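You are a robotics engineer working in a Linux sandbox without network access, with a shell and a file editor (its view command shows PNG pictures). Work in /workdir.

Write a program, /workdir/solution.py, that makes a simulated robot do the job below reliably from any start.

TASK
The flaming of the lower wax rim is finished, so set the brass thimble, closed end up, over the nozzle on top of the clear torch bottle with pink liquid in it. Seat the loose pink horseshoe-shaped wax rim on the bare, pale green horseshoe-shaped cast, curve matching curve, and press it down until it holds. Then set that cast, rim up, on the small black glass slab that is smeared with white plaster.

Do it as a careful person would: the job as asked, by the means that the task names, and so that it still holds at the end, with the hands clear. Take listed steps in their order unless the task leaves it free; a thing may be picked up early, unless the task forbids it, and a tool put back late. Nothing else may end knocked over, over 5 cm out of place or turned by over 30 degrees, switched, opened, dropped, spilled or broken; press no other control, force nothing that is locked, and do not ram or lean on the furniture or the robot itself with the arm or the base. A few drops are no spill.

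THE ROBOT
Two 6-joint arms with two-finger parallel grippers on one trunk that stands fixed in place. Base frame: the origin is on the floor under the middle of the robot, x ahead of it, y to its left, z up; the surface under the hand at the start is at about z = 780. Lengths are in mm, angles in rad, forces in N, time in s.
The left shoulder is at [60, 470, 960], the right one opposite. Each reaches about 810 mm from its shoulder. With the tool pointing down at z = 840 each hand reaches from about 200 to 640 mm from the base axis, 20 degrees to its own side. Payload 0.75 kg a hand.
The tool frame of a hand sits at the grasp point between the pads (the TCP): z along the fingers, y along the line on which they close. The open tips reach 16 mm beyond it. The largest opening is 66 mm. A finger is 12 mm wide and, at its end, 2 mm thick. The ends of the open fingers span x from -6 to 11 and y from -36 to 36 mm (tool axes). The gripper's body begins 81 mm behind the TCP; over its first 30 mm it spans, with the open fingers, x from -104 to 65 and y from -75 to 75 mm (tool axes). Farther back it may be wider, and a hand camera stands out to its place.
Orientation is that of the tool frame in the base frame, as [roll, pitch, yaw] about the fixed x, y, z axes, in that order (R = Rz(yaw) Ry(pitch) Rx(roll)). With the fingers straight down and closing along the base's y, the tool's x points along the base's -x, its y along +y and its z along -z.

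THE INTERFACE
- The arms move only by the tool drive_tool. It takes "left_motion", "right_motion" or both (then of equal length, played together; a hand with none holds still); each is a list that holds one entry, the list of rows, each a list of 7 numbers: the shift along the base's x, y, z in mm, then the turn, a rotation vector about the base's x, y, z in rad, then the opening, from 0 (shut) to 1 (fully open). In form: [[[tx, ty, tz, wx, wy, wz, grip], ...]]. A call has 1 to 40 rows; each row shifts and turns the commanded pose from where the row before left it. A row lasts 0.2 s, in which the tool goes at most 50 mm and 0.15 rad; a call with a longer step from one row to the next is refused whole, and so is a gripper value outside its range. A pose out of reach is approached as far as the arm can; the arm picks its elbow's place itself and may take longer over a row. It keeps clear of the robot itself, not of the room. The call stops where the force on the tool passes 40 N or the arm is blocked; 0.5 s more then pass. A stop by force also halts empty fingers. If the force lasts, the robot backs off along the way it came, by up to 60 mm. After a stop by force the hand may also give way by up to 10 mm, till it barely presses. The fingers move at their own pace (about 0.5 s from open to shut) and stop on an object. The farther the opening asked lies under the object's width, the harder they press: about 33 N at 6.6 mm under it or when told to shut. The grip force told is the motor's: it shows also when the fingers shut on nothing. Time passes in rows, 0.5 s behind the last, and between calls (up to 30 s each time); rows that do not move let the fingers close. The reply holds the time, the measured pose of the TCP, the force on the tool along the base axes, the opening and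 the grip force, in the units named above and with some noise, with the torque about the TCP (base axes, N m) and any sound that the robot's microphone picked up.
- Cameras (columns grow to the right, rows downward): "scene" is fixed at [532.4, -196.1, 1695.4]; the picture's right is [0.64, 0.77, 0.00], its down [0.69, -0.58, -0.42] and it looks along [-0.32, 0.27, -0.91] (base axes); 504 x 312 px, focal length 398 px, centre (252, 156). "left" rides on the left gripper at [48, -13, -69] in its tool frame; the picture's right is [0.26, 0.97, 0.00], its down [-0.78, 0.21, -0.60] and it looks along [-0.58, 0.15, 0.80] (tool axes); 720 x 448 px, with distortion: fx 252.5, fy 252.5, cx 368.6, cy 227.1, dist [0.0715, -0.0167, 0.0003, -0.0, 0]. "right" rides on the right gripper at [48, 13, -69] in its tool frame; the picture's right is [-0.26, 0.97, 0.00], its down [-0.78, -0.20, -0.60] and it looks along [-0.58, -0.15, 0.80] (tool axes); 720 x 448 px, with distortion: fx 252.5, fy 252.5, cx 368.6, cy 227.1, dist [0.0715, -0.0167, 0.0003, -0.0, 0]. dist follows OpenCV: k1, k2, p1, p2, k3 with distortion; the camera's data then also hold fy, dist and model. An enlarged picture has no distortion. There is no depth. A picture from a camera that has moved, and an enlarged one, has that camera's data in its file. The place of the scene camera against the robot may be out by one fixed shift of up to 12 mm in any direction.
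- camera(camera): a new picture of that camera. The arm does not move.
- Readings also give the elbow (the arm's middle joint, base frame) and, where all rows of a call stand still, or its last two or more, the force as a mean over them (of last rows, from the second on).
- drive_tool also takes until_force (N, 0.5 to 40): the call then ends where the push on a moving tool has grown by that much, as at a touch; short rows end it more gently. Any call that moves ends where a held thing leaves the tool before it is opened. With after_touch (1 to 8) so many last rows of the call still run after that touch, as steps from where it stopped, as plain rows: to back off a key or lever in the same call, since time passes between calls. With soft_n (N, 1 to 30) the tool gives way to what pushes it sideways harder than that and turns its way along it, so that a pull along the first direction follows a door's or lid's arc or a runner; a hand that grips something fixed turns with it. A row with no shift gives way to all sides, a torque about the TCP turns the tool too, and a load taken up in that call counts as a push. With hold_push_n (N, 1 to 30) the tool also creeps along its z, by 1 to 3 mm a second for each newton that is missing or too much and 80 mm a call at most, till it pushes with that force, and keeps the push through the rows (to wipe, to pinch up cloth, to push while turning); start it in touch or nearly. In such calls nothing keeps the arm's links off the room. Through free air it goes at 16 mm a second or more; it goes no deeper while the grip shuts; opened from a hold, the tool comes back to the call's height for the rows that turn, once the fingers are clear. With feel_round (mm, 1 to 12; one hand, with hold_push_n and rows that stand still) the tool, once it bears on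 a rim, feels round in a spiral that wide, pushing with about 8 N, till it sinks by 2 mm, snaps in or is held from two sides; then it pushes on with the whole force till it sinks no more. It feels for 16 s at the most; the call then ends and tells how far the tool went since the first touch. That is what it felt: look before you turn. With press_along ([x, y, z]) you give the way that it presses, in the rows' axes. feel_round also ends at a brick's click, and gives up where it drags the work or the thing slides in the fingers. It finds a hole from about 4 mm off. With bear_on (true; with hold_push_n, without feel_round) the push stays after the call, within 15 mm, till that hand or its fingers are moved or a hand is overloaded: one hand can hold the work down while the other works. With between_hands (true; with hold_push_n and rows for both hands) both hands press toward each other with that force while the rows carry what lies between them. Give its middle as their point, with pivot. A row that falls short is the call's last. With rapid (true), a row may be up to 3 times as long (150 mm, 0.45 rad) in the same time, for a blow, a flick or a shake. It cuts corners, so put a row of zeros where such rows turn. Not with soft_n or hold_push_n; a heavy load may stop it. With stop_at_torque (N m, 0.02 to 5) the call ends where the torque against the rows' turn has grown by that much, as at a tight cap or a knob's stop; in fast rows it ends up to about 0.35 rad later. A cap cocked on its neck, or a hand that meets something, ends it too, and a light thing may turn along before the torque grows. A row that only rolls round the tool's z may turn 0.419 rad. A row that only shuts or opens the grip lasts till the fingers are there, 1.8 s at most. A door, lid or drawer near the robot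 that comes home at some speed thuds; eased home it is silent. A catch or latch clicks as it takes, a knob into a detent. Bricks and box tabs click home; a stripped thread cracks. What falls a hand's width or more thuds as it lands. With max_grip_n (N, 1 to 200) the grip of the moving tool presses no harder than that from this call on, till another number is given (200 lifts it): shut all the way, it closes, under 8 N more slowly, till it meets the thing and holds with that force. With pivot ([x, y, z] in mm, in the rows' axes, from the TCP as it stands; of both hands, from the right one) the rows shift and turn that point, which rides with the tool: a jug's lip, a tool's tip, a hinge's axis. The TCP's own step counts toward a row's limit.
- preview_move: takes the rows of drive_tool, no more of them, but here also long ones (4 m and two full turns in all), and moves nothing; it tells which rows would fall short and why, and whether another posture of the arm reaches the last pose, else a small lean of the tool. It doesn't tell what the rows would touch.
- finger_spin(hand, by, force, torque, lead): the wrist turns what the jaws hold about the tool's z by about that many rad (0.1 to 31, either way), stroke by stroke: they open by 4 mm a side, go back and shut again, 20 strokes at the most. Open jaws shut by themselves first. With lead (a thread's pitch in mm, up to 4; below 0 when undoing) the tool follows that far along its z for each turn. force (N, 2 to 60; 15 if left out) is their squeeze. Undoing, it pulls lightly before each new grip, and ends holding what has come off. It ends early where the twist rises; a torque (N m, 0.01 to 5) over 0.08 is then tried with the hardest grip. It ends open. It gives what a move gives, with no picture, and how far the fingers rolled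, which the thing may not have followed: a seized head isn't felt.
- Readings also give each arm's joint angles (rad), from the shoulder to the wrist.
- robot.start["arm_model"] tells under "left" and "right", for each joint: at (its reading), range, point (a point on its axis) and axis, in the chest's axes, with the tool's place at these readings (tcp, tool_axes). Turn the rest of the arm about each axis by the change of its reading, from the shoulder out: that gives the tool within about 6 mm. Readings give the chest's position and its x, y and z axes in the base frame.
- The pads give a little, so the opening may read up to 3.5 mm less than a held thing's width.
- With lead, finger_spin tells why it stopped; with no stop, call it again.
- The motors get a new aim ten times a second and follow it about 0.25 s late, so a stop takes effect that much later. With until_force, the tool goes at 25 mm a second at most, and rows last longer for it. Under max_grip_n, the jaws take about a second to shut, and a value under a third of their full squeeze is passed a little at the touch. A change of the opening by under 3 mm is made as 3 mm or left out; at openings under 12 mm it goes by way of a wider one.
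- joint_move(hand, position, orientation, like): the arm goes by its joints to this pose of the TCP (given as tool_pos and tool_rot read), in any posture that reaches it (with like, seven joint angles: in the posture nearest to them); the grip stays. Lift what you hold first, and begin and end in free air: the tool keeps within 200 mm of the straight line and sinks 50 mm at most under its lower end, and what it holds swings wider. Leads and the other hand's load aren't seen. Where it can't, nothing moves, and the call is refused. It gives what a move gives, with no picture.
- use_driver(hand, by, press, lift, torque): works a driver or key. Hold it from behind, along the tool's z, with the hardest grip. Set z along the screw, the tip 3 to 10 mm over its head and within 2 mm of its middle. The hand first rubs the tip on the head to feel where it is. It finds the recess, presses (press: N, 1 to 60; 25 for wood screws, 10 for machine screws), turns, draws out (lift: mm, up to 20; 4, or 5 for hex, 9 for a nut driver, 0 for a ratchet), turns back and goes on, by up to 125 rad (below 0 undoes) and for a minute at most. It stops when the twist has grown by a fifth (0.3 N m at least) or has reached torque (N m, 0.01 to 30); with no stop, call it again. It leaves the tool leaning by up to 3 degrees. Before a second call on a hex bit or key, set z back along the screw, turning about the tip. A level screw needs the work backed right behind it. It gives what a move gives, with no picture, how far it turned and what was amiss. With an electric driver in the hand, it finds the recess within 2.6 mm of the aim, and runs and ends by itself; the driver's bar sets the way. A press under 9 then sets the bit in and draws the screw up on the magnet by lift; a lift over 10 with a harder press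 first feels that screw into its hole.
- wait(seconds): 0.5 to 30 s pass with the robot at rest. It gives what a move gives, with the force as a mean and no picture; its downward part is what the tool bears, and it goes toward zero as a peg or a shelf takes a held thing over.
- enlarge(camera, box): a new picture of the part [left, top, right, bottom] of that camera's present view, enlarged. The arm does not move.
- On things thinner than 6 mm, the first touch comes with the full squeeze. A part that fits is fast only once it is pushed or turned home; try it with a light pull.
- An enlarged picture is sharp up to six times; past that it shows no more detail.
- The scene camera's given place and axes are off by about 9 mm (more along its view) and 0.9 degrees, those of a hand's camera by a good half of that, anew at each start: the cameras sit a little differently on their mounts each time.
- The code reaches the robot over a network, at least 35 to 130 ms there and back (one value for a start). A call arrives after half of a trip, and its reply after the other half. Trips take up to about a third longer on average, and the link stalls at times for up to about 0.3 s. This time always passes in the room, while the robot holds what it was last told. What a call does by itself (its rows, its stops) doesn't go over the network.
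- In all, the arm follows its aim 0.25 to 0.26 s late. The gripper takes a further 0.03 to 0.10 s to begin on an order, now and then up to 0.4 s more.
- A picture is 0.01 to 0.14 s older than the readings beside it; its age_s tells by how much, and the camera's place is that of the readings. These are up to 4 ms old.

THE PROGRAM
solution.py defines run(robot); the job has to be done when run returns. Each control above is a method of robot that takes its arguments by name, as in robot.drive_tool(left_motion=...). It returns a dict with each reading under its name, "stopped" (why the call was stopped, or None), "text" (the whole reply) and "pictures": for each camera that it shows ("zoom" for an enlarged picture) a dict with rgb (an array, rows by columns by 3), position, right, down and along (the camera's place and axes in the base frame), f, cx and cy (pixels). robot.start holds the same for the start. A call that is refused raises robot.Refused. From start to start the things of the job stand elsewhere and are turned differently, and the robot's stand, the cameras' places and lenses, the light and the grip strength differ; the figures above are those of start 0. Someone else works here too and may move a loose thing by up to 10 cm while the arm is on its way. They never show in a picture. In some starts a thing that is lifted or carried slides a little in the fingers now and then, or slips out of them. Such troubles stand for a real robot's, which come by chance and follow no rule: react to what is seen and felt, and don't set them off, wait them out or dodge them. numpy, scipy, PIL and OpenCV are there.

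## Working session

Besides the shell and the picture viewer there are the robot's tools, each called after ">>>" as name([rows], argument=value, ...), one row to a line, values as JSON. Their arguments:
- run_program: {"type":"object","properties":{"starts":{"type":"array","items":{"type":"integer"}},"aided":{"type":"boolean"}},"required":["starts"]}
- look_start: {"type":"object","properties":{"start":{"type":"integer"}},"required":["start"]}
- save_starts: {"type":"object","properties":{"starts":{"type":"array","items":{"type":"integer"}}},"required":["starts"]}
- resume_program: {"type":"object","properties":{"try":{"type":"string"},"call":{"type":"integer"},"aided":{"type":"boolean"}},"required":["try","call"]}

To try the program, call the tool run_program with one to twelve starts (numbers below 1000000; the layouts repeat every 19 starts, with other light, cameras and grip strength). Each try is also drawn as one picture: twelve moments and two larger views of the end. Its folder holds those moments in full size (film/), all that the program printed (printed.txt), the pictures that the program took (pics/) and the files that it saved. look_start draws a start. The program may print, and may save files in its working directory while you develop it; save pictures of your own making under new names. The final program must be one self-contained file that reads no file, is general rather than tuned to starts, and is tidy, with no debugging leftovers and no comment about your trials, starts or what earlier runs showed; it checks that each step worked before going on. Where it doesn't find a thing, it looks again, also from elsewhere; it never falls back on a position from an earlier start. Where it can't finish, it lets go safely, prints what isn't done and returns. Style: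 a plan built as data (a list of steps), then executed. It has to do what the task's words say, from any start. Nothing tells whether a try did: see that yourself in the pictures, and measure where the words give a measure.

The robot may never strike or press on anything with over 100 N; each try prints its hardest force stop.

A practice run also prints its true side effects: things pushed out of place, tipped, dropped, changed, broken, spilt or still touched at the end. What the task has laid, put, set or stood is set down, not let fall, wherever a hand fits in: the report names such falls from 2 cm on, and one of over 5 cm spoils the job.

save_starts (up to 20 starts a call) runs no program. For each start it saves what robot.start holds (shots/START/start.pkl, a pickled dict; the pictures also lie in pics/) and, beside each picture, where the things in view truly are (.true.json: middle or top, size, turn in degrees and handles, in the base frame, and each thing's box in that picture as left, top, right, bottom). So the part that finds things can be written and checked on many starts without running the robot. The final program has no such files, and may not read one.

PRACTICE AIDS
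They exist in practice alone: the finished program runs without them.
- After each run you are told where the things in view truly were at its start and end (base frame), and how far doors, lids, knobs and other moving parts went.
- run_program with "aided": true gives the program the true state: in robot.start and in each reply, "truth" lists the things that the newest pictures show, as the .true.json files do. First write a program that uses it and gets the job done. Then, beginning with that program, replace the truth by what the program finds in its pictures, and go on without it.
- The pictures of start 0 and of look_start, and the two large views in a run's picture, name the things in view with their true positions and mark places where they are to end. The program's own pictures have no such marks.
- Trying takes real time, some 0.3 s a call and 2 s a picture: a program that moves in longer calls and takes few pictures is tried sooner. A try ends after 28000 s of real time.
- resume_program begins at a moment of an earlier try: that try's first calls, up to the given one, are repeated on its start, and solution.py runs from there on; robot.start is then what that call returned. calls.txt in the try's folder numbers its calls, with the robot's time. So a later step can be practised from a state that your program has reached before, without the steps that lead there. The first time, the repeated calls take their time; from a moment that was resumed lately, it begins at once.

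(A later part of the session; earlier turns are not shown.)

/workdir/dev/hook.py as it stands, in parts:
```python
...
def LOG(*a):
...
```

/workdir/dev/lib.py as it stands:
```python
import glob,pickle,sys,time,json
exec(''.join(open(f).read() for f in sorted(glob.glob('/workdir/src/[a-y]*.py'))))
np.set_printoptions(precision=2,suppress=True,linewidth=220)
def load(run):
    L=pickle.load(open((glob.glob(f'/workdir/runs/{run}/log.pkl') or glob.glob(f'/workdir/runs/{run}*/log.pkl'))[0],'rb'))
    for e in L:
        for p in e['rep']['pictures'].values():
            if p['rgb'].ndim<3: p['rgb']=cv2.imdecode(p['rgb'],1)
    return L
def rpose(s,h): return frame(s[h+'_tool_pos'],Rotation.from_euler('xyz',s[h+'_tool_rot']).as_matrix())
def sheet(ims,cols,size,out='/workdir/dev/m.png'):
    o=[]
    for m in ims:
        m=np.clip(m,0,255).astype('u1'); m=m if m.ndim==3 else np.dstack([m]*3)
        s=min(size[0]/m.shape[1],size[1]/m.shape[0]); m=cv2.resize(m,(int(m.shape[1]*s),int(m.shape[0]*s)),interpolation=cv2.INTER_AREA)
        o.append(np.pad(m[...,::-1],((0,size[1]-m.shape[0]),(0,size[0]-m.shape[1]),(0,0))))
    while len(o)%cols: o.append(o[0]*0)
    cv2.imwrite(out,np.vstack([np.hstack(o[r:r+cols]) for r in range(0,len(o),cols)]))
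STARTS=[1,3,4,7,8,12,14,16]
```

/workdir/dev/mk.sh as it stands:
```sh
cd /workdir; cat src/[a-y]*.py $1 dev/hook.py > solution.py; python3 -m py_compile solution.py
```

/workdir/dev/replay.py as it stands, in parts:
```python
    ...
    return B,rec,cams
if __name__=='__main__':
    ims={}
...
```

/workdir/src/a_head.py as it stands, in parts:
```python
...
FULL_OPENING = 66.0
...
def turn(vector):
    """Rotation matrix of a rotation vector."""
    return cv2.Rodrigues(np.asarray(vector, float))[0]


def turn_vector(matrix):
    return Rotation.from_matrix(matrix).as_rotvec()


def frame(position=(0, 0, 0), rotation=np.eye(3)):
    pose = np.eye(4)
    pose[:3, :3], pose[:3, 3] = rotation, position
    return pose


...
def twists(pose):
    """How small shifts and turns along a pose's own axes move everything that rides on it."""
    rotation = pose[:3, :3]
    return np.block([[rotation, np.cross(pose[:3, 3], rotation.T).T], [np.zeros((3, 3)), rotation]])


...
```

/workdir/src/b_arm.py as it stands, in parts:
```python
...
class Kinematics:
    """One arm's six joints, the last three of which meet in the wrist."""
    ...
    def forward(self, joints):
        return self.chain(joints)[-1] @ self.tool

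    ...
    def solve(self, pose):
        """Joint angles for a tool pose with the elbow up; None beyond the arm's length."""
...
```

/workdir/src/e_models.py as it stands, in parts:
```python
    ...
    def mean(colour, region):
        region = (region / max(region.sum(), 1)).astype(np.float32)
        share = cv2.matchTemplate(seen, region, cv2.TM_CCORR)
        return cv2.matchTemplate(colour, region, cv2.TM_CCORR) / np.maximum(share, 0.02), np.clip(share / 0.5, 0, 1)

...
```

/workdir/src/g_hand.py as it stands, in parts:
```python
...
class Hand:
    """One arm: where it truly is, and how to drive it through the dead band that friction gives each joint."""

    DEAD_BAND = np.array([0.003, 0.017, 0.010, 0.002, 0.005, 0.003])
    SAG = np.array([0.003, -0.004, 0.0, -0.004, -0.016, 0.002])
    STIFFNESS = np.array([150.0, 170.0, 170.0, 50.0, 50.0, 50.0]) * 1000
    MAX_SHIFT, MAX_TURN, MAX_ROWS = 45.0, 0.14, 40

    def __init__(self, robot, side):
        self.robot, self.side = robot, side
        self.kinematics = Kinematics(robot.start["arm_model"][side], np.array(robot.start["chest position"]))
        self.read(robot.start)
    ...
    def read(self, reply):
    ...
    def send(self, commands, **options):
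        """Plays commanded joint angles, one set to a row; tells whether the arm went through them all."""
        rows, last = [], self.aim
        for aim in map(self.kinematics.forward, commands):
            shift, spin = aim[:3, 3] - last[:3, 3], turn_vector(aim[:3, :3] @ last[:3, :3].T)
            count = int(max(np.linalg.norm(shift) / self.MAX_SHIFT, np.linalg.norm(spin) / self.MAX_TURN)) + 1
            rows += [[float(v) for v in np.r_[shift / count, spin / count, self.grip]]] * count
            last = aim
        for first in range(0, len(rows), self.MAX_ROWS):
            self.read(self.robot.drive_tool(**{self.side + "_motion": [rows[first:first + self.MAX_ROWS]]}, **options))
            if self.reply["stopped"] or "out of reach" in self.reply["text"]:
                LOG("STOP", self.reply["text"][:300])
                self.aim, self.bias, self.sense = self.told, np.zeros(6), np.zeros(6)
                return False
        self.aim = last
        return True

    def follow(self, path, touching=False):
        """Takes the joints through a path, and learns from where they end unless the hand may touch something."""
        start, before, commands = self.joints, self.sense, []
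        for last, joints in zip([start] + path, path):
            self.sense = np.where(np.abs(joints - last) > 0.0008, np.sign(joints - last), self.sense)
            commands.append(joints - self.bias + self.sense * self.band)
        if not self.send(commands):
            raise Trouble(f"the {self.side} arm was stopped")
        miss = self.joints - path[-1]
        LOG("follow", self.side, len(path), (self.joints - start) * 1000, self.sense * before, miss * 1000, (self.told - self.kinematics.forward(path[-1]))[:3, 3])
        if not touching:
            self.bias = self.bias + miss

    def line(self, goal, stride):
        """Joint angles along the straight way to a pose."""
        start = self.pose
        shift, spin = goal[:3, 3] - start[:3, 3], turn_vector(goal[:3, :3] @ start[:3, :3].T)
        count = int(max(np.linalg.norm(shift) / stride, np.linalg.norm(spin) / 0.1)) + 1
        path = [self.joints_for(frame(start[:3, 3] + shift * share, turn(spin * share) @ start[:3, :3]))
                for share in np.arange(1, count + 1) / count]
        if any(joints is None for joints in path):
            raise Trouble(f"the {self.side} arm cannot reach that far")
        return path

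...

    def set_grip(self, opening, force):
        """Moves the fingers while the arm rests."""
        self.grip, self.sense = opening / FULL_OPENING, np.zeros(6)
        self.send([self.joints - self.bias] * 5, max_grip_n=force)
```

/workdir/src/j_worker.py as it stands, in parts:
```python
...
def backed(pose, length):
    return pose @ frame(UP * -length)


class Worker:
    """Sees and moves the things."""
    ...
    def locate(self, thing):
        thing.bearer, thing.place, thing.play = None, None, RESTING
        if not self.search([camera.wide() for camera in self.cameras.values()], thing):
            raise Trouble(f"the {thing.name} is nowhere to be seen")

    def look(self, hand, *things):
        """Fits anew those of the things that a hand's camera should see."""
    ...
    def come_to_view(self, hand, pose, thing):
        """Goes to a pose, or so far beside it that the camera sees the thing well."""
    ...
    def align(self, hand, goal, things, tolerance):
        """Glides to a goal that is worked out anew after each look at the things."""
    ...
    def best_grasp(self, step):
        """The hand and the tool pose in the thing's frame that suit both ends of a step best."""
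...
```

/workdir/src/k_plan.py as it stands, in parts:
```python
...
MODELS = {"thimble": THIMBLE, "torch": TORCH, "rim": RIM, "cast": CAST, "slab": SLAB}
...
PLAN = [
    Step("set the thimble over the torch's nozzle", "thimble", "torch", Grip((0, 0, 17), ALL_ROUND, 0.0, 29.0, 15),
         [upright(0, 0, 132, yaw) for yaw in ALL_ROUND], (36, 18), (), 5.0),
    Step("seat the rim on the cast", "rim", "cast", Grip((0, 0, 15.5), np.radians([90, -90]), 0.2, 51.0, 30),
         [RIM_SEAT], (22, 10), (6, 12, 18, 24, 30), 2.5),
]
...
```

>>> run_program(starts=[0,5,9])

```text
start 0: the program ran to its end; ended at 71 s after 51 calls; force stops 0; side effects: none; picture: runs/010_start0/film.png
truly, at the start (base frame, mm): tall snuffing thimble middle [325.0, -228.0, 797.0], turned -35.0 degrees; torch head middle [473.0, -75.0, 916.0], turned 21.0 degrees; lower jaw cast middle [295.0, 145.0, 791.0], turned -15.0 degrees; mixing slab middle [476.0, 79.0, 782.0], turned 144.0 degrees; lower wax rim middle [344.0, 20.0, 790.0], turned -90.0 degrees; alcohol torch middle [473.0, -75.0, 843.0], turned 21.0 degrees; plaster lump middle [434.0, 79.0, 789.0], turned 147.0 degrees; hot rim plate middle [570.0, -134.0, 789.0], turned -87.0 degrees
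truly, at the end (base frame, mm): tall snuffing thimble middle [325.0, -228.0, 797.0], turned -35.0 degrees; torch head middle [473.0, -75.0, 916.0], turned 21.0 degrees; lower jaw cast middle [295.0, 145.0, 791.0], turned -15.0 degrees; mixing slab middle [476.0, 79.0, 782.0], turned 144.0 degrees; plaster lump middle [434.0, 79.0, 789.0], turned 147.0 degrees; lower wax rim middle [344.0, 20.0, 790.0], turned -90.0 degrees; alcohol torch middle [473.0, -75.0, 843.0], turned 21.0 degrees; wax stick middle [679.0, 243.0, 785.0], turned -117.0 degrees; wax spatula middle [684.0, 280.0, 790.0], turned -130.0 degrees; wax stick middle [694.0, 239.0, 786.0], turned -120.0 degrees; spirit lamp middle [703.0, 364.0, 802.0], turned -90.0 degrees; pliers handle middle [732.0, 249.0, 784.0], turned to 0.0 degrees (shut 0.0, open -22.0); wax scoop middle [732.0, 184.0, 783.0], turned 37.0 degrees; sponge middle [555.0, -350.0, 796.0]; brass filler cap middle [726.0, 341.0, 806.0], turned -90.0 degrees; modelling probe middle [741.0, 237.0, 788.0], turned -128.0 degrees
truly, parts that move: pliers handle turns from 0 (shut) to -22 (open) degrees: 0 at the start, 0 to 0 on the way, 0 at the end

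start 5: the program ran to its end; ended at 74 s after 51 calls; force stops 0; side effects: none; picture: runs/010_start5/film.png
truly, at the start (base frame, mm): tall snuffing thimble middle [251.0, -69.0, 797.0], turned -23.0 degrees; torch head middle [466.0, -72.0, 916.0], turned -44.0 degrees; lower jaw cast middle [287.0, 270.0, 791.0], turned -82.0 degrees; mixing slab middle [474.0, 124.0, 782.0], turned 29.0 degrees; lower wax rim middle [344.0, 70.0, 790.0], turned -90.0 degrees; alcohol torch middle [466.0, -72.0, 843.0], turned -44.0 degrees; plaster lump middle [491.0, 163.0, 789.0], turned 32.0 degrees; hot rim plate middle [570.0, -84.0, 789.0], turned -87.0 degrees; sponge middle [555.0, -300.0, 796.0]
truly, at the end (base frame, mm): tall snuffing thimble middle [251.0, -69.0, 797.0], turned -23.0 degrees; torch head middle [466.0, -72.0, 916.0], turned -44.0 degrees; lower jaw cast middle [287.0, 270.0, 791.0], turned -82.0 degrees; mixing slab middle [474.0, 124.0, 782.0], turned 29.0 degrees; lower wax rim middle [344.0, 70.0, 790.0], turned -90.0 degrees; plaster lump middle [491.0, 163.0, 789.0], turned 32.0 degrees; alcohol torch middle [466.0, -72.0, 843.0], turned -44.0 degrees; wax stick middle [679.0, 293.0, 785.0], turned -117.0 degrees; wax spatula middle [684.0, 330.0, 790.0], turned -130.0 degrees; wax stick middle [694.0, 289.0, 786.0], turned -120.0 degrees; wax scoop middle [732.0, 234.0, 783.0], turned 37.0 degrees; hot rim plate middle [570.0, -84.0, 789.0], turned -87.0 degrees; pliers handle middle [732.0, 299.0, 784.0], turned to 0.0 degrees (shut 0.0, open -22.0); sponge middle [555.0, -300.0, 796.0]; spirit lamp middle [703.0, 414.0, 802.0], turned -90.0 degrees; modelling probe middle [741.0, 287.0, 788.0], turned -128.0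 degrees
truly, parts that move: pliers handle turns from 0 (shut) to -22 (open) degrees: 0 at the start, 0 to 0 on the way, 0 at the end

start 9: the program ran to its end; ended at 71 s after 51 calls; force stops 0; side effects: none; picture: runs/010_start9/film.png
truly, at the start (base frame, mm): tall snuffing thimble middle [275.0, -106.0, 797.0], turned -94.0 degrees; torch head middle [426.0, -127.0, 916.0], turned -97.0 degrees; lower jaw cast middle [336.0, 253.0, 791.0], turned -27.0 degrees; mixing slab middle [482.0, 77.0, 782.0], turned 146.0 degrees; alcohol torch middle [426.0, -127.0, 843.0], turned -96.0 degrees; lower wax rim middle [344.0, 20.0, 790.0], turned -90.0 degrees; plaster lump middle [440.0, 75.0, 789.0], turned 149.0 degrees; hot rim plate middle [570.0, -134.0, 789.0], turned -87.0 degrees; sponge middle [555.0, -350.0, 796.0]
truly, at the end (base frame, mm): tall snuffing thimble middle [275.0, -106.0, 797.0], turned -94.0 degrees; torch head middle [426.0, -127.0, 916.0], turned -97.0 degrees; lower jaw cast middle [336.0, 253.0, 791.0], turned -27.0 degrees; mixing slab middle [482.0, 77.0, 782.0], turned 146.0 degrees; plaster lump middle [440.0, 75.0, 789.0], turned 149.0 degrees; lower wax rim middle [344.0, 20.0, 790.0], turned -90.0 degrees; alcohol torch middle [426.0, -127.0, 843.0], turned -96.0 degrees; wax stick middle [679.0, 243.0, 785.0], turned -117.0 degrees; wax spatula middle [684.0, 280.0, 790.0], turned -130.0 degrees; wax stick middle [694.0, 239.0, 786.0], turned -120.0 degrees; spirit lamp middle [703.0, 364.0, 802.0], turned -90.0 degrees; wax scoop middle [732.0, 184.0, 783.0], turned 37.0 degrees; pliers handle middle [732.0, 249.0, 784.0], turned to 0.0 degrees (shut 0.0, open -22.0); sponge middle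 [555.0, -350.0, 796.0]; brass filler cap middle [726.0, 341.0, 806.0], turned -90.0 degrees; modelling probe middle [741.0, 237.0, 788.0], turned -128.0 degrees
truly, parts that move: pliers handle turns from 0 (shut) to -22 (open) degrees: 0 at the start, 0 to 0 on the way, 0 at the end
```

```bash
cd /workdir && cat > dev/a6.py <<'EOF'
import pickle,numpy as np,sys
np.set_printoptions(precision=1,suppress=True,linewidth=220,formatter={'float':lambda v:f'{v:6.1f}'})
for s in sys.argv[1:]:
    out=pickle.load(open(f'/workdir/runs/010_start{s}/out.pkl','rb')); last=out[0]
    for o in out:
        print(f'{o[0]:5s}{o[1]:6.1f} dcmd',(o[2]-last[2])*1e3,'dq',(o[3]-last[3])*1e3,'q-c',(o[3]-o[2])*1e3); last=o
EOF
python3 dev/a6.py 0; python3 dev/a6.py 5 | head -30
```

```text
go      6.2 dcmd [   0.0    0.0    0.0    0.0    0.0    0.0] dq [   0.0    0.0    0.0    0.0    0.0    0.0] q-c [  -0.4   13.3   -7.8   13.2   21.8  -10.5]
move    7.1 dcmd [   0.1   11.7   -9.3    9.0   -3.8   -1.5] dq [  -2.4    0.8   -0.7    6.9   -2.3   -7.0] q-c [  -3.0    2.4    0.8   11.1   23.3  -16.0]
rest    7.9 dcmd [   0.0    0.0    0.0    0.0    0.0    0.0] dq [  -0.6   -0.2    0.3    1.4   -0.5   -1.5] q-c [  -3.6    2.2    1.0   12.5   22.8  -17.4]
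wait   11.5 dcmd [   0.0    0.0    0.0    0.0    0.0    0.0] dq [   0.0    0.0    0.0    0.0    0.0    0.0] q-c [  -3.6    2.2    1.0   12.5   22.8  -17.4]
move   12.9 dcmd [   9.7  -17.6   12.5  -32.6   16.4    3.4] dq [   7.7   -5.4    7.1  -32.7    3.7    6.8] q-c [  -5.6   14.4   -4.4   12.4   10.1  -14.1]
rest   13.8 dcmd [   0.0    0.0    0.0    0.0    0.0    0.0] dq [   0.0    0.2    0.2   -0.0   -0.3    0.0] q-c [  -5.6   14.6   -4.2   12.4    9.8  -14.0]
wait   17.4 dcmd [   0.0    0.0    0.0    0.0    0.0    0.0] dq [   0.2   -0.2    0.3   -0.0   -0.0    0.2] q-c [  -5.3   14.4   -3.9   12.3    9.8  -13.8]
move   18.2 dcmd [ -22.1   50.9  -33.9   18.0  -56.6  -13.5] dq [ -15.5   14.9  -21.2   15.9  -37.1  -13.3] q-c [   1.2  -21.7    8.8   10.2   29.2  -13.6]
rest   19.0 dcmd [   0.0    0.0    0.0    0.0    0.0    0.0] dq [  -0.7    1.9    0.3   -0.8   -7.4    2.9] q-c [   0.5  -19.8    9.1    9.4   21.9  -10.7]
wait   22.6 dcmd [   0.0    0.0    0.0    0.0    0.0    0.0] dq [   0.0    0.0    0.0    0.0    0.0    0.0] q-c [   0.5  -19.8    9.1    9.4   21.9  -10.7]
move   24.1 dcmd [   8.7  -51.2   37.2    1.2   43.6   21.2] dq [   2.5  -15.9   22.1    0.0   36.9   19.5] q-c [  -5.7   15.4   -6.0    8.2   15.1  -12.4]
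rest   24.9 dcmd [   0.0    0.0    0.0    0.0    0.0    0.0] dq [  -0.2   -0.3    0.3    0.6    0.9   -0.6] q-c [  -5.9   15.1   -5.7    8.8   16.1  -13.1]
wait   28.5 dcmd [   0.0    0.0    0.0    0.0    0.0    0.0] dq [   0.0    0.0    0.0    0.0    0.0    0.0] q-c [  -5.9   15.1   -5.7    8.8   16.1  -13.1]
move   29.3 dcmd [  17.4   20.8   -3.8   -6.8  -16.7   13.9] dq [  15.7    1.0   -0.4   -5.1  -12.0   14.0] q-c [  -7.6   -4.7   -2.2   10.5   20.8  -12.9]
rest   30.2 dcmd [   0.0    0.0    0.0    0.0    0.0    0.0] dq [   1.0    0.7   -0.8   -0.5   -0.8    0.4] q-c [  -6.6   -4.0   -3.0   10.0   19.9  -12.6]
wait   33.8 dcmd [   0.0    0.0    0.0    0.0    0.0    0.0] dq [   0.0    0.0    0.0    0.0    0.0    0.0] q-c [  -6.6   -4.0   -3.0   10.0   19.9  -12.6]
move   35.2 dcmd [ -12.7  -74.5   16.6   44.4   30.5   26.6] dq [  -4.2  -54.4    9.4   35.2   26.4   29.6] q-c [   1.8   16.2  -10.2    0.8   15.8   -9.5]
rest   36.0 dcmd [   0.0    0.0    0.0    0.0    0.0    0.0] dq [  -0.9   -1.0    0.5    2.7   -0.4   -2.7] q-c [   0.9   15.2   -9.7    3.4   15.3  -12.2]
wait   39.7 dcmd [   0.0    0.0    0.0    0.0    0.0    0.0] dq [  -0.0    0.2    0.2   -0.0   -0.3    0.0] q-c [   0.9   15.4   -9.5    3.4   15.0  -12.2]
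move   40.5 dcmd [  -6.7   60.7  -20.3  -42.0  -10.7  -43.0] dq [ -10.0   23.0    0.5  -26.8   -5.9  -45.7] q-c [  -2.4  -22.4   11.3   18.5   19.8  -14.9]
rest   41.3 dcmd [   0.0    0.0    0.0    0.0    0.0    0.0] dq [   0.2    1.9   -0.9   -0.9   -0.8   -1.1] q-c [  -2.2  -20.5   10.5   17.6   19.0  -16.0]
move   42.8 dcmd [   8.3  -16.3   23.1    9.2   -2.3    5.6] dq [   5.7    0.6    4.9   -1.1   -1.0    7.7] q-c [  -4.8   -3.5   -7.8    7.3   20.4  -13.9]
rest   43.6 dcmd [   0.0    0.0    0.0    0.0    0.0    0.0] dq [   0.0    0.2    0.2   -0.0   -0.3    0.0] q-c [  -4.8   -3.3   -7.6    7.3   20.0  -13.9]
move   44.4 dcmd [ -28.1   65.5    6.5   34.0  -37.6   23.6] dq [ -23.8   41.5   12.7   34.3  -35.1   22.3] q-c [  -0.5  -27.3   -1.4    7.7   22.5  -15.2]
rest   45.2 dcmd [   0.0    0.0    0.0    0.0    0.0    0.0] dq [  -1.2    2.3   -0.1    3.4   -1.2   -1.4] q-c [  -1.7  -25.0   -1.5   11.0   21.3  -16.6]
move   46.6 dcmd [  21.6  -60.7  -19.4  -27.2   44.5  -36.8] dq [  19.2  -25.9   -6.0  -32.4   37.8  -22.8] q-c [  -4.1    9.8   11.9    5.9   14.6   -2.6]
move   47.5 dcmd [  -3.1  -21.2    0.2    3.8    9.2  -10.3] dq [  -0.1  -20.6   -2.3    0.0   13.6   -4.4] q-c [  -1.2   10.4    9.3    2.1   18.9    3.4]
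rest   48.3 dcmd [   0.0    0.0    0.0    0.0    0.0    0.0] dq [  -0.0   -0.4    0.5   -0.0   -0.1   -0.0] q-c [  -1.2   10.0    9.8    2.1   18.8    3.4]
move   49.7 dcmd [ -13.7   53.8   38.1   44.6  -58.7    8.8] dq [  -9.8   18.3   26.2   41.4  -55.1   -0.1] q-c [   2.8  -25.4   -2.1   -1.1   22.4   -5.5]
move   50.5 dcmd [  25.2  -23.7  -45.3  -65.2   45.4   10.5] dq [  11.7    2.1  -28.5  -45.2   34.5   -3.3] q-c [ -10.8    0.4   14.7   18.8   11.5  -19.3]
rest   51.4 dcmd [   0.0    0.0    0.0    0.0    0.0    0.0] dq [   2.2   -0.1   -0.4   -4.4   -0.3    1.1] q-c [  -8.6    0.3   14.3   14.4   11.2  -18.2]
move   52.8 dcmd [   5.1   27.1    8.1   -3.2   10.0  -22.8] dq [   7.6    7.4   -0.1   -8.5   13.2  -11.3] q-c [  -6.1  -19.4    6.1    9.1   14.4   -6.7]
move   53.6 dcmd [  14.0  -93.3   40.4  -27.5  -28.4   -7.6] dq [  11.1  -55.8   22.6  -17.6  -17.5  -17.0] q-c [  -9.0   18.1  -11.6   19.0   25.3  -16.0]
rest   54.5 dcmd [   0.0    0.0    0.0    0.0    0.0    0.0] dq [   0.1   -2.0    0.8   -0.4   -0.9   -1.6] q-c [  -8.9   16.1  -10.8   18.7   24.4  -17.7]
move   55.9 dcmd [ -21.6   59.9  -53.5   30.4   10.2   20.4] dq [ -10.3   24.6  -33.1   16.7   -1.0   24.1] q-c [   2.4  -19.1    9.6    4.9   13.2  -14.0]
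move   56.7 dcmd [ -14.1   17.0   -5.1   21.1   12.4   -1.9] dq [ -15.1   15.3   -1.7   20.2    6.0    1.9] q-c [   1.4  -20.8   12.9    4.0    6.8  -10.2]
rest   57.5 dcmd [   0.0    0.0    0.0    0.0    0.0    0.0] dq [  -2.8    2.3   -3.0    5.8    5.5   -4.6] q-c [  -1.4  -18.6    9.9    9.7   12.3  -14.8]
move   59.0 dcmd [  38.3   12.0   56.2  -30.2   -2.5  -33.0] dq [  37.7    7.1   40.9  -33.1    5.1  -21.2] q-c [  -2.0  -23.4   -5.4    6.9   19.8   -3.1]
move   59.8 dcmd [ -20.5  -27.3  -54.7   10.4  -10.1   41.7] dq [ -17.9   -0.2  -40.3    7.9   -5.0   31.4] q-c [   0.6    3.6    9.0    4.3   24.9  -13.4]
rest   60.6 dcmd [   0.0    0.0    0.0    0.0    0.0    0.0] dq [  -0.5    0.0   -0.5    1.2   -2.0    0.7] q-c [   0.1    3.6    8.5    5.5   22.9  -12.7]
move   62.1 dcmd [  -0.0  -17.5   -1.7    4.6   13.1   -7.5] dq [  -1.4   -6.5   -4.1    9.4    8.0   -6.4] q-c [  -1.3   14.6    6.1   10.3   17.8  -11.6]
move   62.9 dcmd [   0.3   77.1   43.4  -12.2  -14.4  -13.7] dq [  -0.1   32.9   40.1  -10.4  -15.8  -11.9] q-c [  -1.7  -29.6    2.8   12.1   16.5   -9.8]
rest   63.8 dcmd [   0.0    0.0    0.0    0.0    0.0    0.0] dq [  -0.2    5.2    0.9   -2.1   -1.3    0.6] q-c [  -1.9  -24.5    3.7    9.9   15.1   -9.2]
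move   65.3 dcmd [ -10.9  -60.7  -41.0   12.5    2.5   17.4] dq [  -4.0  -25.5  -28.5    5.5    1.1   17.3] q-c [   5.0   10.8   16.2    3.0   13.8   -9.3]
move   66.1 dcmd [  18.8   25.6   24.5   16.7    8.6   19.4] dq [   9.9    1.0    6.1   18.1    7.9   19.7] q-c [  -3.9  -13.8   -2.2    4.4   13.1   -8.9]
rest   66.9 dcmd [   0.0    0.0    0.0    0.0    0.0    0.0] dq [   1.1   -0.6    3.3   -0.5   -0.4    1.6] q-c [  -2.7  -14.4    1.1    3.8   12.7   -7.3]
move   68.3 dcmd [  -0.5  -17.8  -84.9  -14.3  -39.3  -65.0] dq [  -0.4   -0.4  -73.3   -8.8  -27.4  -62.3] q-c [  -2.7    3.0   12.7    9.4   24.5   -4.6]
move   69.2 dcmd [ -13.6    7.4   60.6    6.8   35.0   37.1] dq [ -11.7    1.1   43.5    6.0   22.2   22.9] q-c [  -0.8   -3.2   -4.4    8.7   11.8  -18.8]
rest   70.0 dcmd [   0.0    0.0    0.0    0.0    0.0    0.0] dq [  -1.6   -1.2    4.2    0.2   -2.0    0.4] q-c [  -2.4   -4.4   -0.3    8.9    9.7  -18.3]
move   71.4 dcmd [  13.9  -13.8   -8.0   12.0  -19.3   18.7] dq [  13.3    0.5   -0.2    4.8   -2.1   28.5] q-c [  -3.0    9.9    7.5    1.7   27.0   -8.6]
go      6.1 dcmd [   0.0    0.0    0.0    0.0    0.0    0.0] dq [   0.0    0.0    0.0    0.0    0.0    0.0] q-c [  -1.7   21.4  -13.0   12.5   22.3  -12.2]
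move    7.0 dcmd [   0.1   11.7   -9.3    9.0   -3.8   -1.5] dq [   0.3    0.4    0.1    2.6   -3.5   -0.5] q-c [  -1.6   10.1   -3.7    6.1   22.6  -11.1]
rest    7.8 dcmd [   0.0    0.0    0.0    0.0    0.0    0.0] dq [   0.2    0.2   -0.3   -0.0    0.1    0.2] q-c [  -1.4   10.3   -3.9    6.1   22.7  -10.9]
wait   11.5 dcmd [   0.0    0.0    0.0    0.0    0.0    0.0] dq [   0.0    0.0    0.0    0.0    0.0    0.0] q-c [  -1.4   10.3   -3.9    6.1   22.7  -10.9]
move   12.9 dcmd [   9.7  -17.6   12.5  -32.6   16.4    3.4] dq [   4.9  -11.7    7.3  -24.7    6.4   -1.7] q-c [  -6.2   16.1   -9.1   14.0   12.6  -16.0]
rest   13.8 dcmd [   0.0    0.0    0.0    0.0    0.0    0.0] dq [  -0.2   -0.0    0.4    0.0   -0.4   -0.2] q-c [  -6.4   16.1   -8.7   14.0   12.2  -16.2]
wait   17.5 dcmd [   0.0    0.0    0.0    0.0    0.0    0.0] dq [   0.0    0.0    0.0    0.0    0.0    0.0] q-c [  -6.4   16.1   -8.7   14.0   12.2  -16.2]
move   18.3 dcmd [ -22.1   50.9  -33.9   18.0  -56.6  -13.5] dq [ -14.6   19.5  -17.0    9.6  -42.0   -7.5] q-c [   1.1  -15.3    8.2    5.6   26.8  -10.2]
rest   19.2 dcmd [   0.0    0.0    0.0    0.0    0.0    0.0] dq [  -1.4    2.8   -1.4    2.8   -2.3   -3.3] q-c [  -0.3  -12.5    6.8    8.4   24.5  -13.5]
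wait   22.9 dcmd [   0.0    0.0    0.0    0.0    0.0    0.0] dq [   0.0    0.0    0.0    0.0    0.0    0.0] q-c [  -0.3  -12.5    6.8    8.4   24.5  -13.5]
move   24.5 dcmd [   8.7  -51.2   37.2    1.2   43.6   21.2] dq [   4.1  -24.8   23.4    2.6   32.0   21.7] q-c [  -4.9   13.9   -7.0    9.9   12.9  -13.0]
rest   25.3 dcmd [   0.0    0.0    0.0    0.0    0.0    0.0] dq [   2.7   -0.3   -0.6   -3.2    6.2    3.7] q-c [  -2.2   13.6   -7.5    6.7   19.1   -9.2]
wait   29.0 dcmd [   0.0    0.0    0.0    0.0    0.0    0.0] dq [   0.0    0.0    0.0    0.0    0.0    0.0] q-c [  -2.2   13.6   -7.5    6.7   19.1   -9.2]
move   30.0 dcmd [  17.4   20.8   -3.8   -6.8  -16.7   13.9] dq [  13.6    0.3   -0.2   -2.7   -6.8    8.4] q-c [  -6.0   -6.9   -3.9   10.8   28.9  -14.8]
rest   30.9 dcmd [   0.0    0.0    0.0    0.0    0.0    0.0] dq [   0.2    0.2   -0.3   -0.0    0.1    0.2] q-c [  -5.8   -6.7   -4.1   10.7   29.0  -14.5]
wait   34.5 dcmd [   0.0    0.0    0.0    0.0    0.0    0.0] dq [   0.0    0.0    0.0    0.0    0.0    0.0] q-c [  -5.8   -6.7   -4.1   10.7   29.0  -14.5]
move   36.0 dcmd [ -12.7  -74.5   16.6   44.4   30.5   26.6] dq [  -8.9  -53.1   11.0   41.9   17.9   25.8] q-c [  -2.0   14.7   -9.7    8.3   16.4  -15.3]
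rest   36.8 dcmd [   0.0    0.0    0.0    0.0    0.0    0.0] dq [  -0.9   -0.8    0.7    2.7   -0.8   -2.7] q-c [  -3.0   13.9   -9.0   10.9   15.6  -18.0]
wait   40.5 dcmd [   0.0    0.0    0.0    0.0    0.0    0.0] dq [   0.0    0.0    0.0    0.0    0.0    0.0] q-c [  -3.0   13.9   -9.0   10.9   15.6  -18.0]
move   41.3 dcmd [  -6.7   60.7  -20.3  -42.0  -10.7  -43.0] dq [  -1.6   29.8   -2.4  -39.9   -3.5  -31.6] q-c [   2.1  -17.0    9.0   13.0   22.8   -6.6]
rest   42.2 dcmd [   0.0    0.0    0.0    0.0    0.0    0.0] dq [  -0.5    3.5   -0.6   -2.6   -2.2    1.4] q-c [   1.6  -13.5    8.4   10.4   20.7   -5.2]
move   43.7 dcmd [   8.3  -16.3   23.1    9.2   -2.3    5.6] dq [  -0.0   -1.2    7.7    6.2   -7.5   -2.7] q-c [  -6.7    1.6   -7.1    7.4   15.5  -13.5]
rest   44.6 dcmd [   0.0    0.0    0.0    0.0    0.0    0.0] dq [  -0.0   -0.2    0.7   -0.0   -0.5    0.0] q-c [  -6.8    1.4   -6.4    7.4   15.0  -13.5]
move   45.5 dcmd [ -28.1   65.5    6.5   34.0  -37.6   23.6] dq [ -18.6   46.1   11.0   28.5  -37.3   27.5] q-c [   2.8  -17.9   -1.8    1.9   15.3   -9.7]
rest   46.4 dcmd [   0.0    0.0    0.0    0.0    0.0    0.0] dq [  -2.3    2.4    1.0    3.6   -2.5   -2.6] q-c [   0.5  -15.5   -0.8    5.5   12.8  -12.3]
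move   47.9 dcmd [  21.6  -60.7  -19.4  -27.2   44.5  -36.8] dq [  16.3  -26.0  -15.6  -22.1   49.8  -29.0] q-c [  -4.8   19.2    2.9   10.6   18.1   -4.4]
move   48.8 dcmd [  -3.1  -21.2    0.2    3.8    9.2  -10.3] dq [   2.0  -21.1   -0.4   -4.8    8.3   -3.0] q-c [   0.3   19.3    2.2    2.1   17.1    2.9]
rest   49.7 dcmd [   0.0    0.0    0.0    0.0    0.0    0.0] dq [  -0.9   -1.6   -0.4    6.4   -0.0  -10.2] q-c [  -0.6   17.7    1.9    8.5   17.0   -7.2]
move   51.2 dcmd [ -13.7   53.8   38.1   44.6  -58.7    8.8] dq [ -11.5   21.4   27.6   36.0  -53.5    8.8] q-c [   1.6  -14.7   -8.6   -0.1   22.3   -7.1]
move   52.0 dcmd [  25.2  -23.7  -45.3  -65.2   45.4   10.5] dq [  19.8    0.2  -31.5  -49.9   43.0    3.7] q-c [  -3.8    9.3    5.1   15.1   19.9  -14.0]
```

```bash
cd /workdir/dev && cat > a7.py <<'EOF'
from lib import *
from scipy.optimize import least_squares
np.set_printoptions(precision=2,suppress=True,linewidth=220)
for s in (0,5,9):
    st=pickle.load(open(f'/workdir/shots/{s}/start.pkl','rb')); K=Kinematics(st['arm_model']['left'],np.array(st['chest position']))
    out=[o for o in pickle.load(open(f'/workdir/runs/010_start{s}/out.pkl','rb')) if o[0]!='wait']
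    C=np.array([o[2] for o in out]); Q=np.array([o[3] for o in out]); mv=np.array([o[0]=='move' for o in out[1:]])
    def res(p):
        b,w=p[:6],p[6:12]
        return np.clip(Q[:-1],C[1:]+b-abs(w),C[1:]+b+abs(w))-Q[1:]
    r=least_squares(lambda p:res(p).ravel(),np.r_[(Q-C).mean(0),.003,.017,.01,.002,.004,.002]); R=res(r.x)
    print(s,'bias',r.x[:6]*1e3,'band',abs(r.x[6:])*1e3,'sd',R[mv].std(0)*1e3)
    X=np.array([np.r_[(K.forward(q+d)-K.forward(q))[:3,3],1e3*turn_vector(K.forward(q+d)[:3,:3]@K.forward(q)[:3,:3].T)] for q,d in zip(Q[1:],R)])
    print('  cart sd move',X[mv].std(0),'rest',X[~mv].std(0)); print(np.corrcoef(R[mv].T))
    D=np.diff(C,axis=0); n=np.array([[1,4][k%2] for k in range(mv.sum())])
    for nn in (1,4): print('  n',nn,X[mv][n==nn].std(0))
    for a in range(3): print('  amp',a,X[mv][a::3].std(0))
EOF
python3 a7.py
```

```text
0 bias [ -2.65  -4.64   3.11   9.21  18.07 -10.63] band [ 3.54 18.87  8.88  4.13  5.15  3.83] sd [2.14 2.62 3.13 4.02 3.24 4.76]
  cart sd move [0.74 0.6  0.82 2.62 2.8  2.77] rest [0.49 0.52 0.48 1.59 1.6  2.5 ]
[[ 1.   -0.23  0.13 -0.73  0.26  0.71]
 [-0.23  1.   -0.56  0.32  0.07 -0.33]
 [ 0.13 -0.56  1.   -0.18 -0.59  0.11]
 [-0.73  0.32 -0.18  1.   -0.09 -0.81]
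 [ 0.26  0.07 -0.59 -0.09  1.    0.23]
 [ 0.71 -0.33  0.11 -0.81  0.23  1.  ]]
  n 1 [0.76 0.61 0.88 1.56 2.97 3.37]
  n 4 [0.71 0.58 0.74 2.57 2.41 1.82]
  amp 0 [0.7  0.55 0.9  1.75 3.1  1.58]
  amp 1 [0.72 0.51 1.01 2.61 2.32 3.13]
  amp 2 [0.79 0.69 0.24 3.09 2.82 2.62]
5 bias [ -1.91   1.28  -0.45   8.27  19.62 -10.01] band [ 3.38 16.16  8.14  2.95  4.34  4.24] sd [2.07 2.27 3.27 2.79 3.94 3.84]
  cart sd move [0.66 0.76 0.73 3.06 2.84 2.81] rest [0.61 0.47 0.56 2.82 2.1  1.82]
[[ 1.    0.29 -0.1  -0.66  0.    0.61]
 [ 0.29  1.   -0.64 -0.21  0.49  0.15]
 [-0.1  -0.64  1.   -0.07 -0.66  0.03]
 [-0.66 -0.21 -0.07  1.    0.1  -0.67]
 [ 0.    0.49 -0.66  0.1   1.   -0.04]
 [ 0.61  0.15  0.03 -0.67 -0.04  1.  ]]
  n 1 [0.63 0.84 0.75 2.43 2.81 2.51]
  n 4 [0.66 0.67 0.7  3.57 2.86 3.05]
  amp 0 [0.67 0.59 0.45 2.13 1.43 1.44]
  amp 1 [0.5  0.65 0.67 3.92 3.19 2.88]
  amp 2 [0.78 0.96 0.85 2.49 3.44 3.52]
9 bias [ 0.47 -0.74 -0.39  3.76 17.74 -4.14] band [ 4.5  18.51  8.47  4.37  6.08  4.43] sd [2.61 3.51 3.52 3.25 3.51 4.54]
  cart sd move [0.72 0.93 0.99 2.91 3.06 2.32] rest [0.47 0.53 0.62 2.25 1.33 1.71]
[[ 1.   -0.01 -0.19 -0.61  0.17  0.75]
 [-0.01  1.   -0.63  0.12  0.24 -0.28]
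 [-0.19 -0.63  1.   -0.04 -0.58  0.1 ]
 [-0.61  0.12 -0.04  1.   -0.06 -0.81]
 [ 0.17  0.24 -0.58 -0.06  1.    0.17]
 [ 0.75 -0.28  0.1  -0.81  0.17  1.  ]]
  n 1 [0.8  0.91 0.99 3.46 2.49 2.16]
  n 4 [0.62 0.9  0.84 2.11 3.51 2.46]
  amp 0 [0.8  0.88 1.09 3.39 2.21 1.19]
  amp 1 [0.68 0.83 0.76 1.57 3.81 2.2 ]
  amp 2 [0.59 0.92 1.   3.07 2.7  3.11]
```

```bash
cd /workdir/dev && cat > a8.py <<'EOF'
from lib import *
import os
from scipy.optimize import minimize
np.set_printoptions(precision=2,suppress=True,linewidth=220)
class Fake:
    def __init__(s,start): s.start=start
def sequences(run):
    L=pickle.load(open(run+'/log.pkl','rb')); out=[]
    for side in ('left','right'):
        h=Hand(Fake(L[0]['rep']),side); aim=h.aim.copy(); seq=[]; q=h.joints
        for e in L[1:]:
            if side+'_tool_rot' not in e['rep']: continue
            rows=e.get('k',{}).get(side+'_motion'); h.read(e['rep'])
            if rows:
                if e['rep']['stopped'] or 'out of reach' in e['rep']['text']: break
                cs=[]
                for r in rows[0]:
                    aim=frame(aim[:3,3]+r[:3],turn(r[3:6])@aim[:3,:3]); cs.append(h.kinematics.solve(aim))
                if any(c is None for c in cs): break
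                J=h.kinematics.twists(h.joints); p=h.told[:3,3]; J=np.vstack([J[:3]+np.cross(J[3:].T,p).T,J[3:]])
                seq.append((q,np.array(cs),h.joints,J,h.width))
            q=h.joints
        if len(seq)>3: out.append(seq)
    return out
if __name__=='__main__':
    S=[]
    for r in sorted(glob.glob('/workdir/runs/0*')):
        if os.path.exists(r+'/log.pkl'):
            try: s=sequences(r); S+=s; print(r,[len(x) for x in s])
            except Exception as e: print(r,repr(e))
    pickle.dump(S,open('seqs.pkl','wb'))
EOF
export OMP_NUM_THREADS=1; python3 a8.py
cat > a9.py <<'EOF'
import pickle,numpy as np
from scipy.optimize import minimize
np.set_printoptions(precision=2,suppress=True,linewidth=220)
S=pickle.load(open('seqs.pkl','rb'))
W0=np.array([3.5,17.5,8.5,3.5,5,4])*1e-3
def play(q,cs,b,w):
    s=np.zeros(6)
    for c in cs:
        n=np.clip(q,c+b-w,c+b+w); s=np.where(n!=q,np.sign(n-q),s); q=n
    return q,s
def evaluate(g_small,g_big,g_w,W=W0,full=False):
    E=[]
    for seq in S:
        b=np.array([0,0,0,4,16,-2])*1e-3; w=W.copy(); age=0
        for q0,cs,q,J,width in seq:
            p,s=play(q0,cs,b,w); m=q-p; big=np.abs(q-q0).max()>0.25
            E.append((big,age,*(J@m)))
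            age=0 if big else age+1
            b=b+(g_big if big else max(g_small,g_big/(1+age)))*m
            if not big: w=np.maximum(w-g_w*s*m,0)
    E=np.array(E); sm=E[:,0]==0
    if full:
        print(' big',np.sqrt((E[~sm,2:]**2).mean(0))*[1,1,1,1e3,1e3,1e3],(~sm).sum())
        for a in (0,1,2): k=sm&(np.minimum(E[:,1],2)==a); print(' small age',a,np.sqrt((E[k,2:]**2).mean(0))*[1,1,1,1e3,1e3,1e3],k.sum())
    return np.sqrt((E[sm,2:5]**2).mean())
for g in [(1,1,0),(.5,1,0),(.3,.8,0),(.3,.8,.1),(.3,.8,.2),(.3,.6,.1),(.2,.8,.15),(.4,.8,.15)]: print(g,round(evaluate(*g),3))
evaluate(.3,.8,.1,full=True)
r=minimize(lambda x:evaluate(x[0],x[1],x[2],x[3:]*1e-2),np.r_[.3,.8,.1,W0*1e2],method='Nelder-Mead',options=dict(maxfev=350)); print(r.x,r.fun)
evaluate(*r.x[:3],r.x[3:]*1e-2,full=True)
EOF
python3 a9.py
```

```text
/workdir/runs/004_start0 []
/workdir/runs/005_start10 []
/workdir/runs/006_start10 [69, 17]
/workdir/runs/007_start0 [76]
/workdir/runs/008_start1 [13, 4]
/workdir/runs/008_start12 [10, 7]
/workdir/runs/008_start14 [10, 7]
/workdir/runs/008_start16 [10, 6]
/workdir/runs/008_start3 [5]
/workdir/runs/008_start4 [10, 7]
/workdir/runs/008_start7 [10, 7]
/workdir/runs/008_start8 [10]
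/workdir/runs/009_start0 [8, 12]
/workdir/runs/010_start0 [44]
/workdir/runs/010_start5 [44]
/workdir/runs/010_start9 [44]
(1, 1, 0) 0.895
(0.5, 1, 0) 0.765
(0.3, 0.8, 0) 0.775
(0.3, 0.8, 0.1) 0.758
(0.3, 0.8, 0.2) 0.802
(0.3, 0.6, 0.1) 0.812
(0.2, 0.8, 0.15) 0.804
(0.4, 0.8, 0.15) 0.774
 big [ 1.55  1.78  4.89 10.38  9.46  7.83] 174
 small age 0 [1.16 0.94 2.18 3.3  3.21 2.77] 14
 small age 1 [0.76 0.41 0.88 3.29 2.51 1.6 ] 10
 small age 2 [0.63 0.64 0.78 2.55 2.46 2.59] 232
[0.43 1.   0.06 0.29 1.72 0.87 0.18 0.47 0.37] 0.7245898114500233
 big [ 1.71  1.91  5.03 11.01 10.05  8.12] 174
 small age 0 [1.08 0.81 1.97 3.38 2.79 2.87] 14
 small age 1 [0.65 0.39 0.52 2.56 2.21 1.91] 10
 small age 2 [0.62 0.63 0.76 2.61 2.52 2.54] 232
```

```bash
cd /workdir && python3 - <<'EOF'
p='src/g_hand.py'; s=open(p).read()
s=s.replace("DEAD_BAND = np.array([0.003, 0.017, 0.010, 0.002, 0.005, 0.003])","DEAD_BAND = np.array([0.003, 0.017, 0.0085, 0.002, 0.0045, 0.0035])")
s=s.replace("start, before, commands = self.joints, self.sense, []","start, commands = self.joints, []")
old=s[s.index('        LOG("follow"'):s.index('    def line(')]
new='''        LOG("follow", self.side, len(path), (self.joints - start) * 1000, miss * 1000, (self.told - self.kinematics.forward(path[-1]))[:3, 3])
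        if not touching:
            far = np.abs(self.joints - start).max() > 0.25
            self.bias = self.bias + (1.0 if far else 0.45) * miss
            self.band = np.maximum(self.band - (0.0 if far else 0.06) * self.sense * miss, 0)

'''
s=s.replace(old,new)
old=s[s.index('    def set_grip('):]
new='''    def set_grip(self, opening, force):
        """Moves the fingers while the arm rests, and waits until they have stopped."""
        self.grip, self.sense, rest = opening / FULL_OPENING, np.zeros(6), self.joints - self.bias
        for _ in range(12):
            before = self.width
            self.send([rest] * 4, max_grip_n=force)
            LOG("grip", self.width, self.reply[self.side + "_finger_force"])
            if abs(self.width - before) < 0.5 or self.width > opening - 1 > 0:
                break
'''
s=s.replace(old,new)
open(p,'w').write(s)
EOF
cat > dev/e7.py <<'EOF'
def run(robot):
    w=Worker(robot,MODELS); step=PLAN[1]; thing=w.things['rim']
    for k in range(3):
        try:
            if thing.place is None: w.locate(thing)
            hand,grasp=w.best_grasp(step)
            w.come_to_view(hand, backed(thing.pose @ grasp, 70.0), thing)
            w.look(hand, thing)
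            w.align(hand, lambda: backed(thing.pose @ grasp, 32.0), [thing], 3)
            w.align(hand, lambda: thing.pose @ grasp, [thing], 2)
            break
        except Trouble as t: print(t)
    for f in (4,6,8,10,12,14,16,18,20,22,24,26,28,30,33):
        n=len(robot.log); hand.set_grip(0,f)
        heard=[l for e in robot.log[n:] for l in e['rep']['text'].split('\n') if 'heard' in l]
        print(f,hand.width,hand.reply[hand.side+'_finger_force'],heard)
        if f==8: w.look(hand,thing)
        if heard: break
    w.look(hand,thing)
EOF
bash dev/mk.sh dev/e7.py
```

```text
(no output)
```

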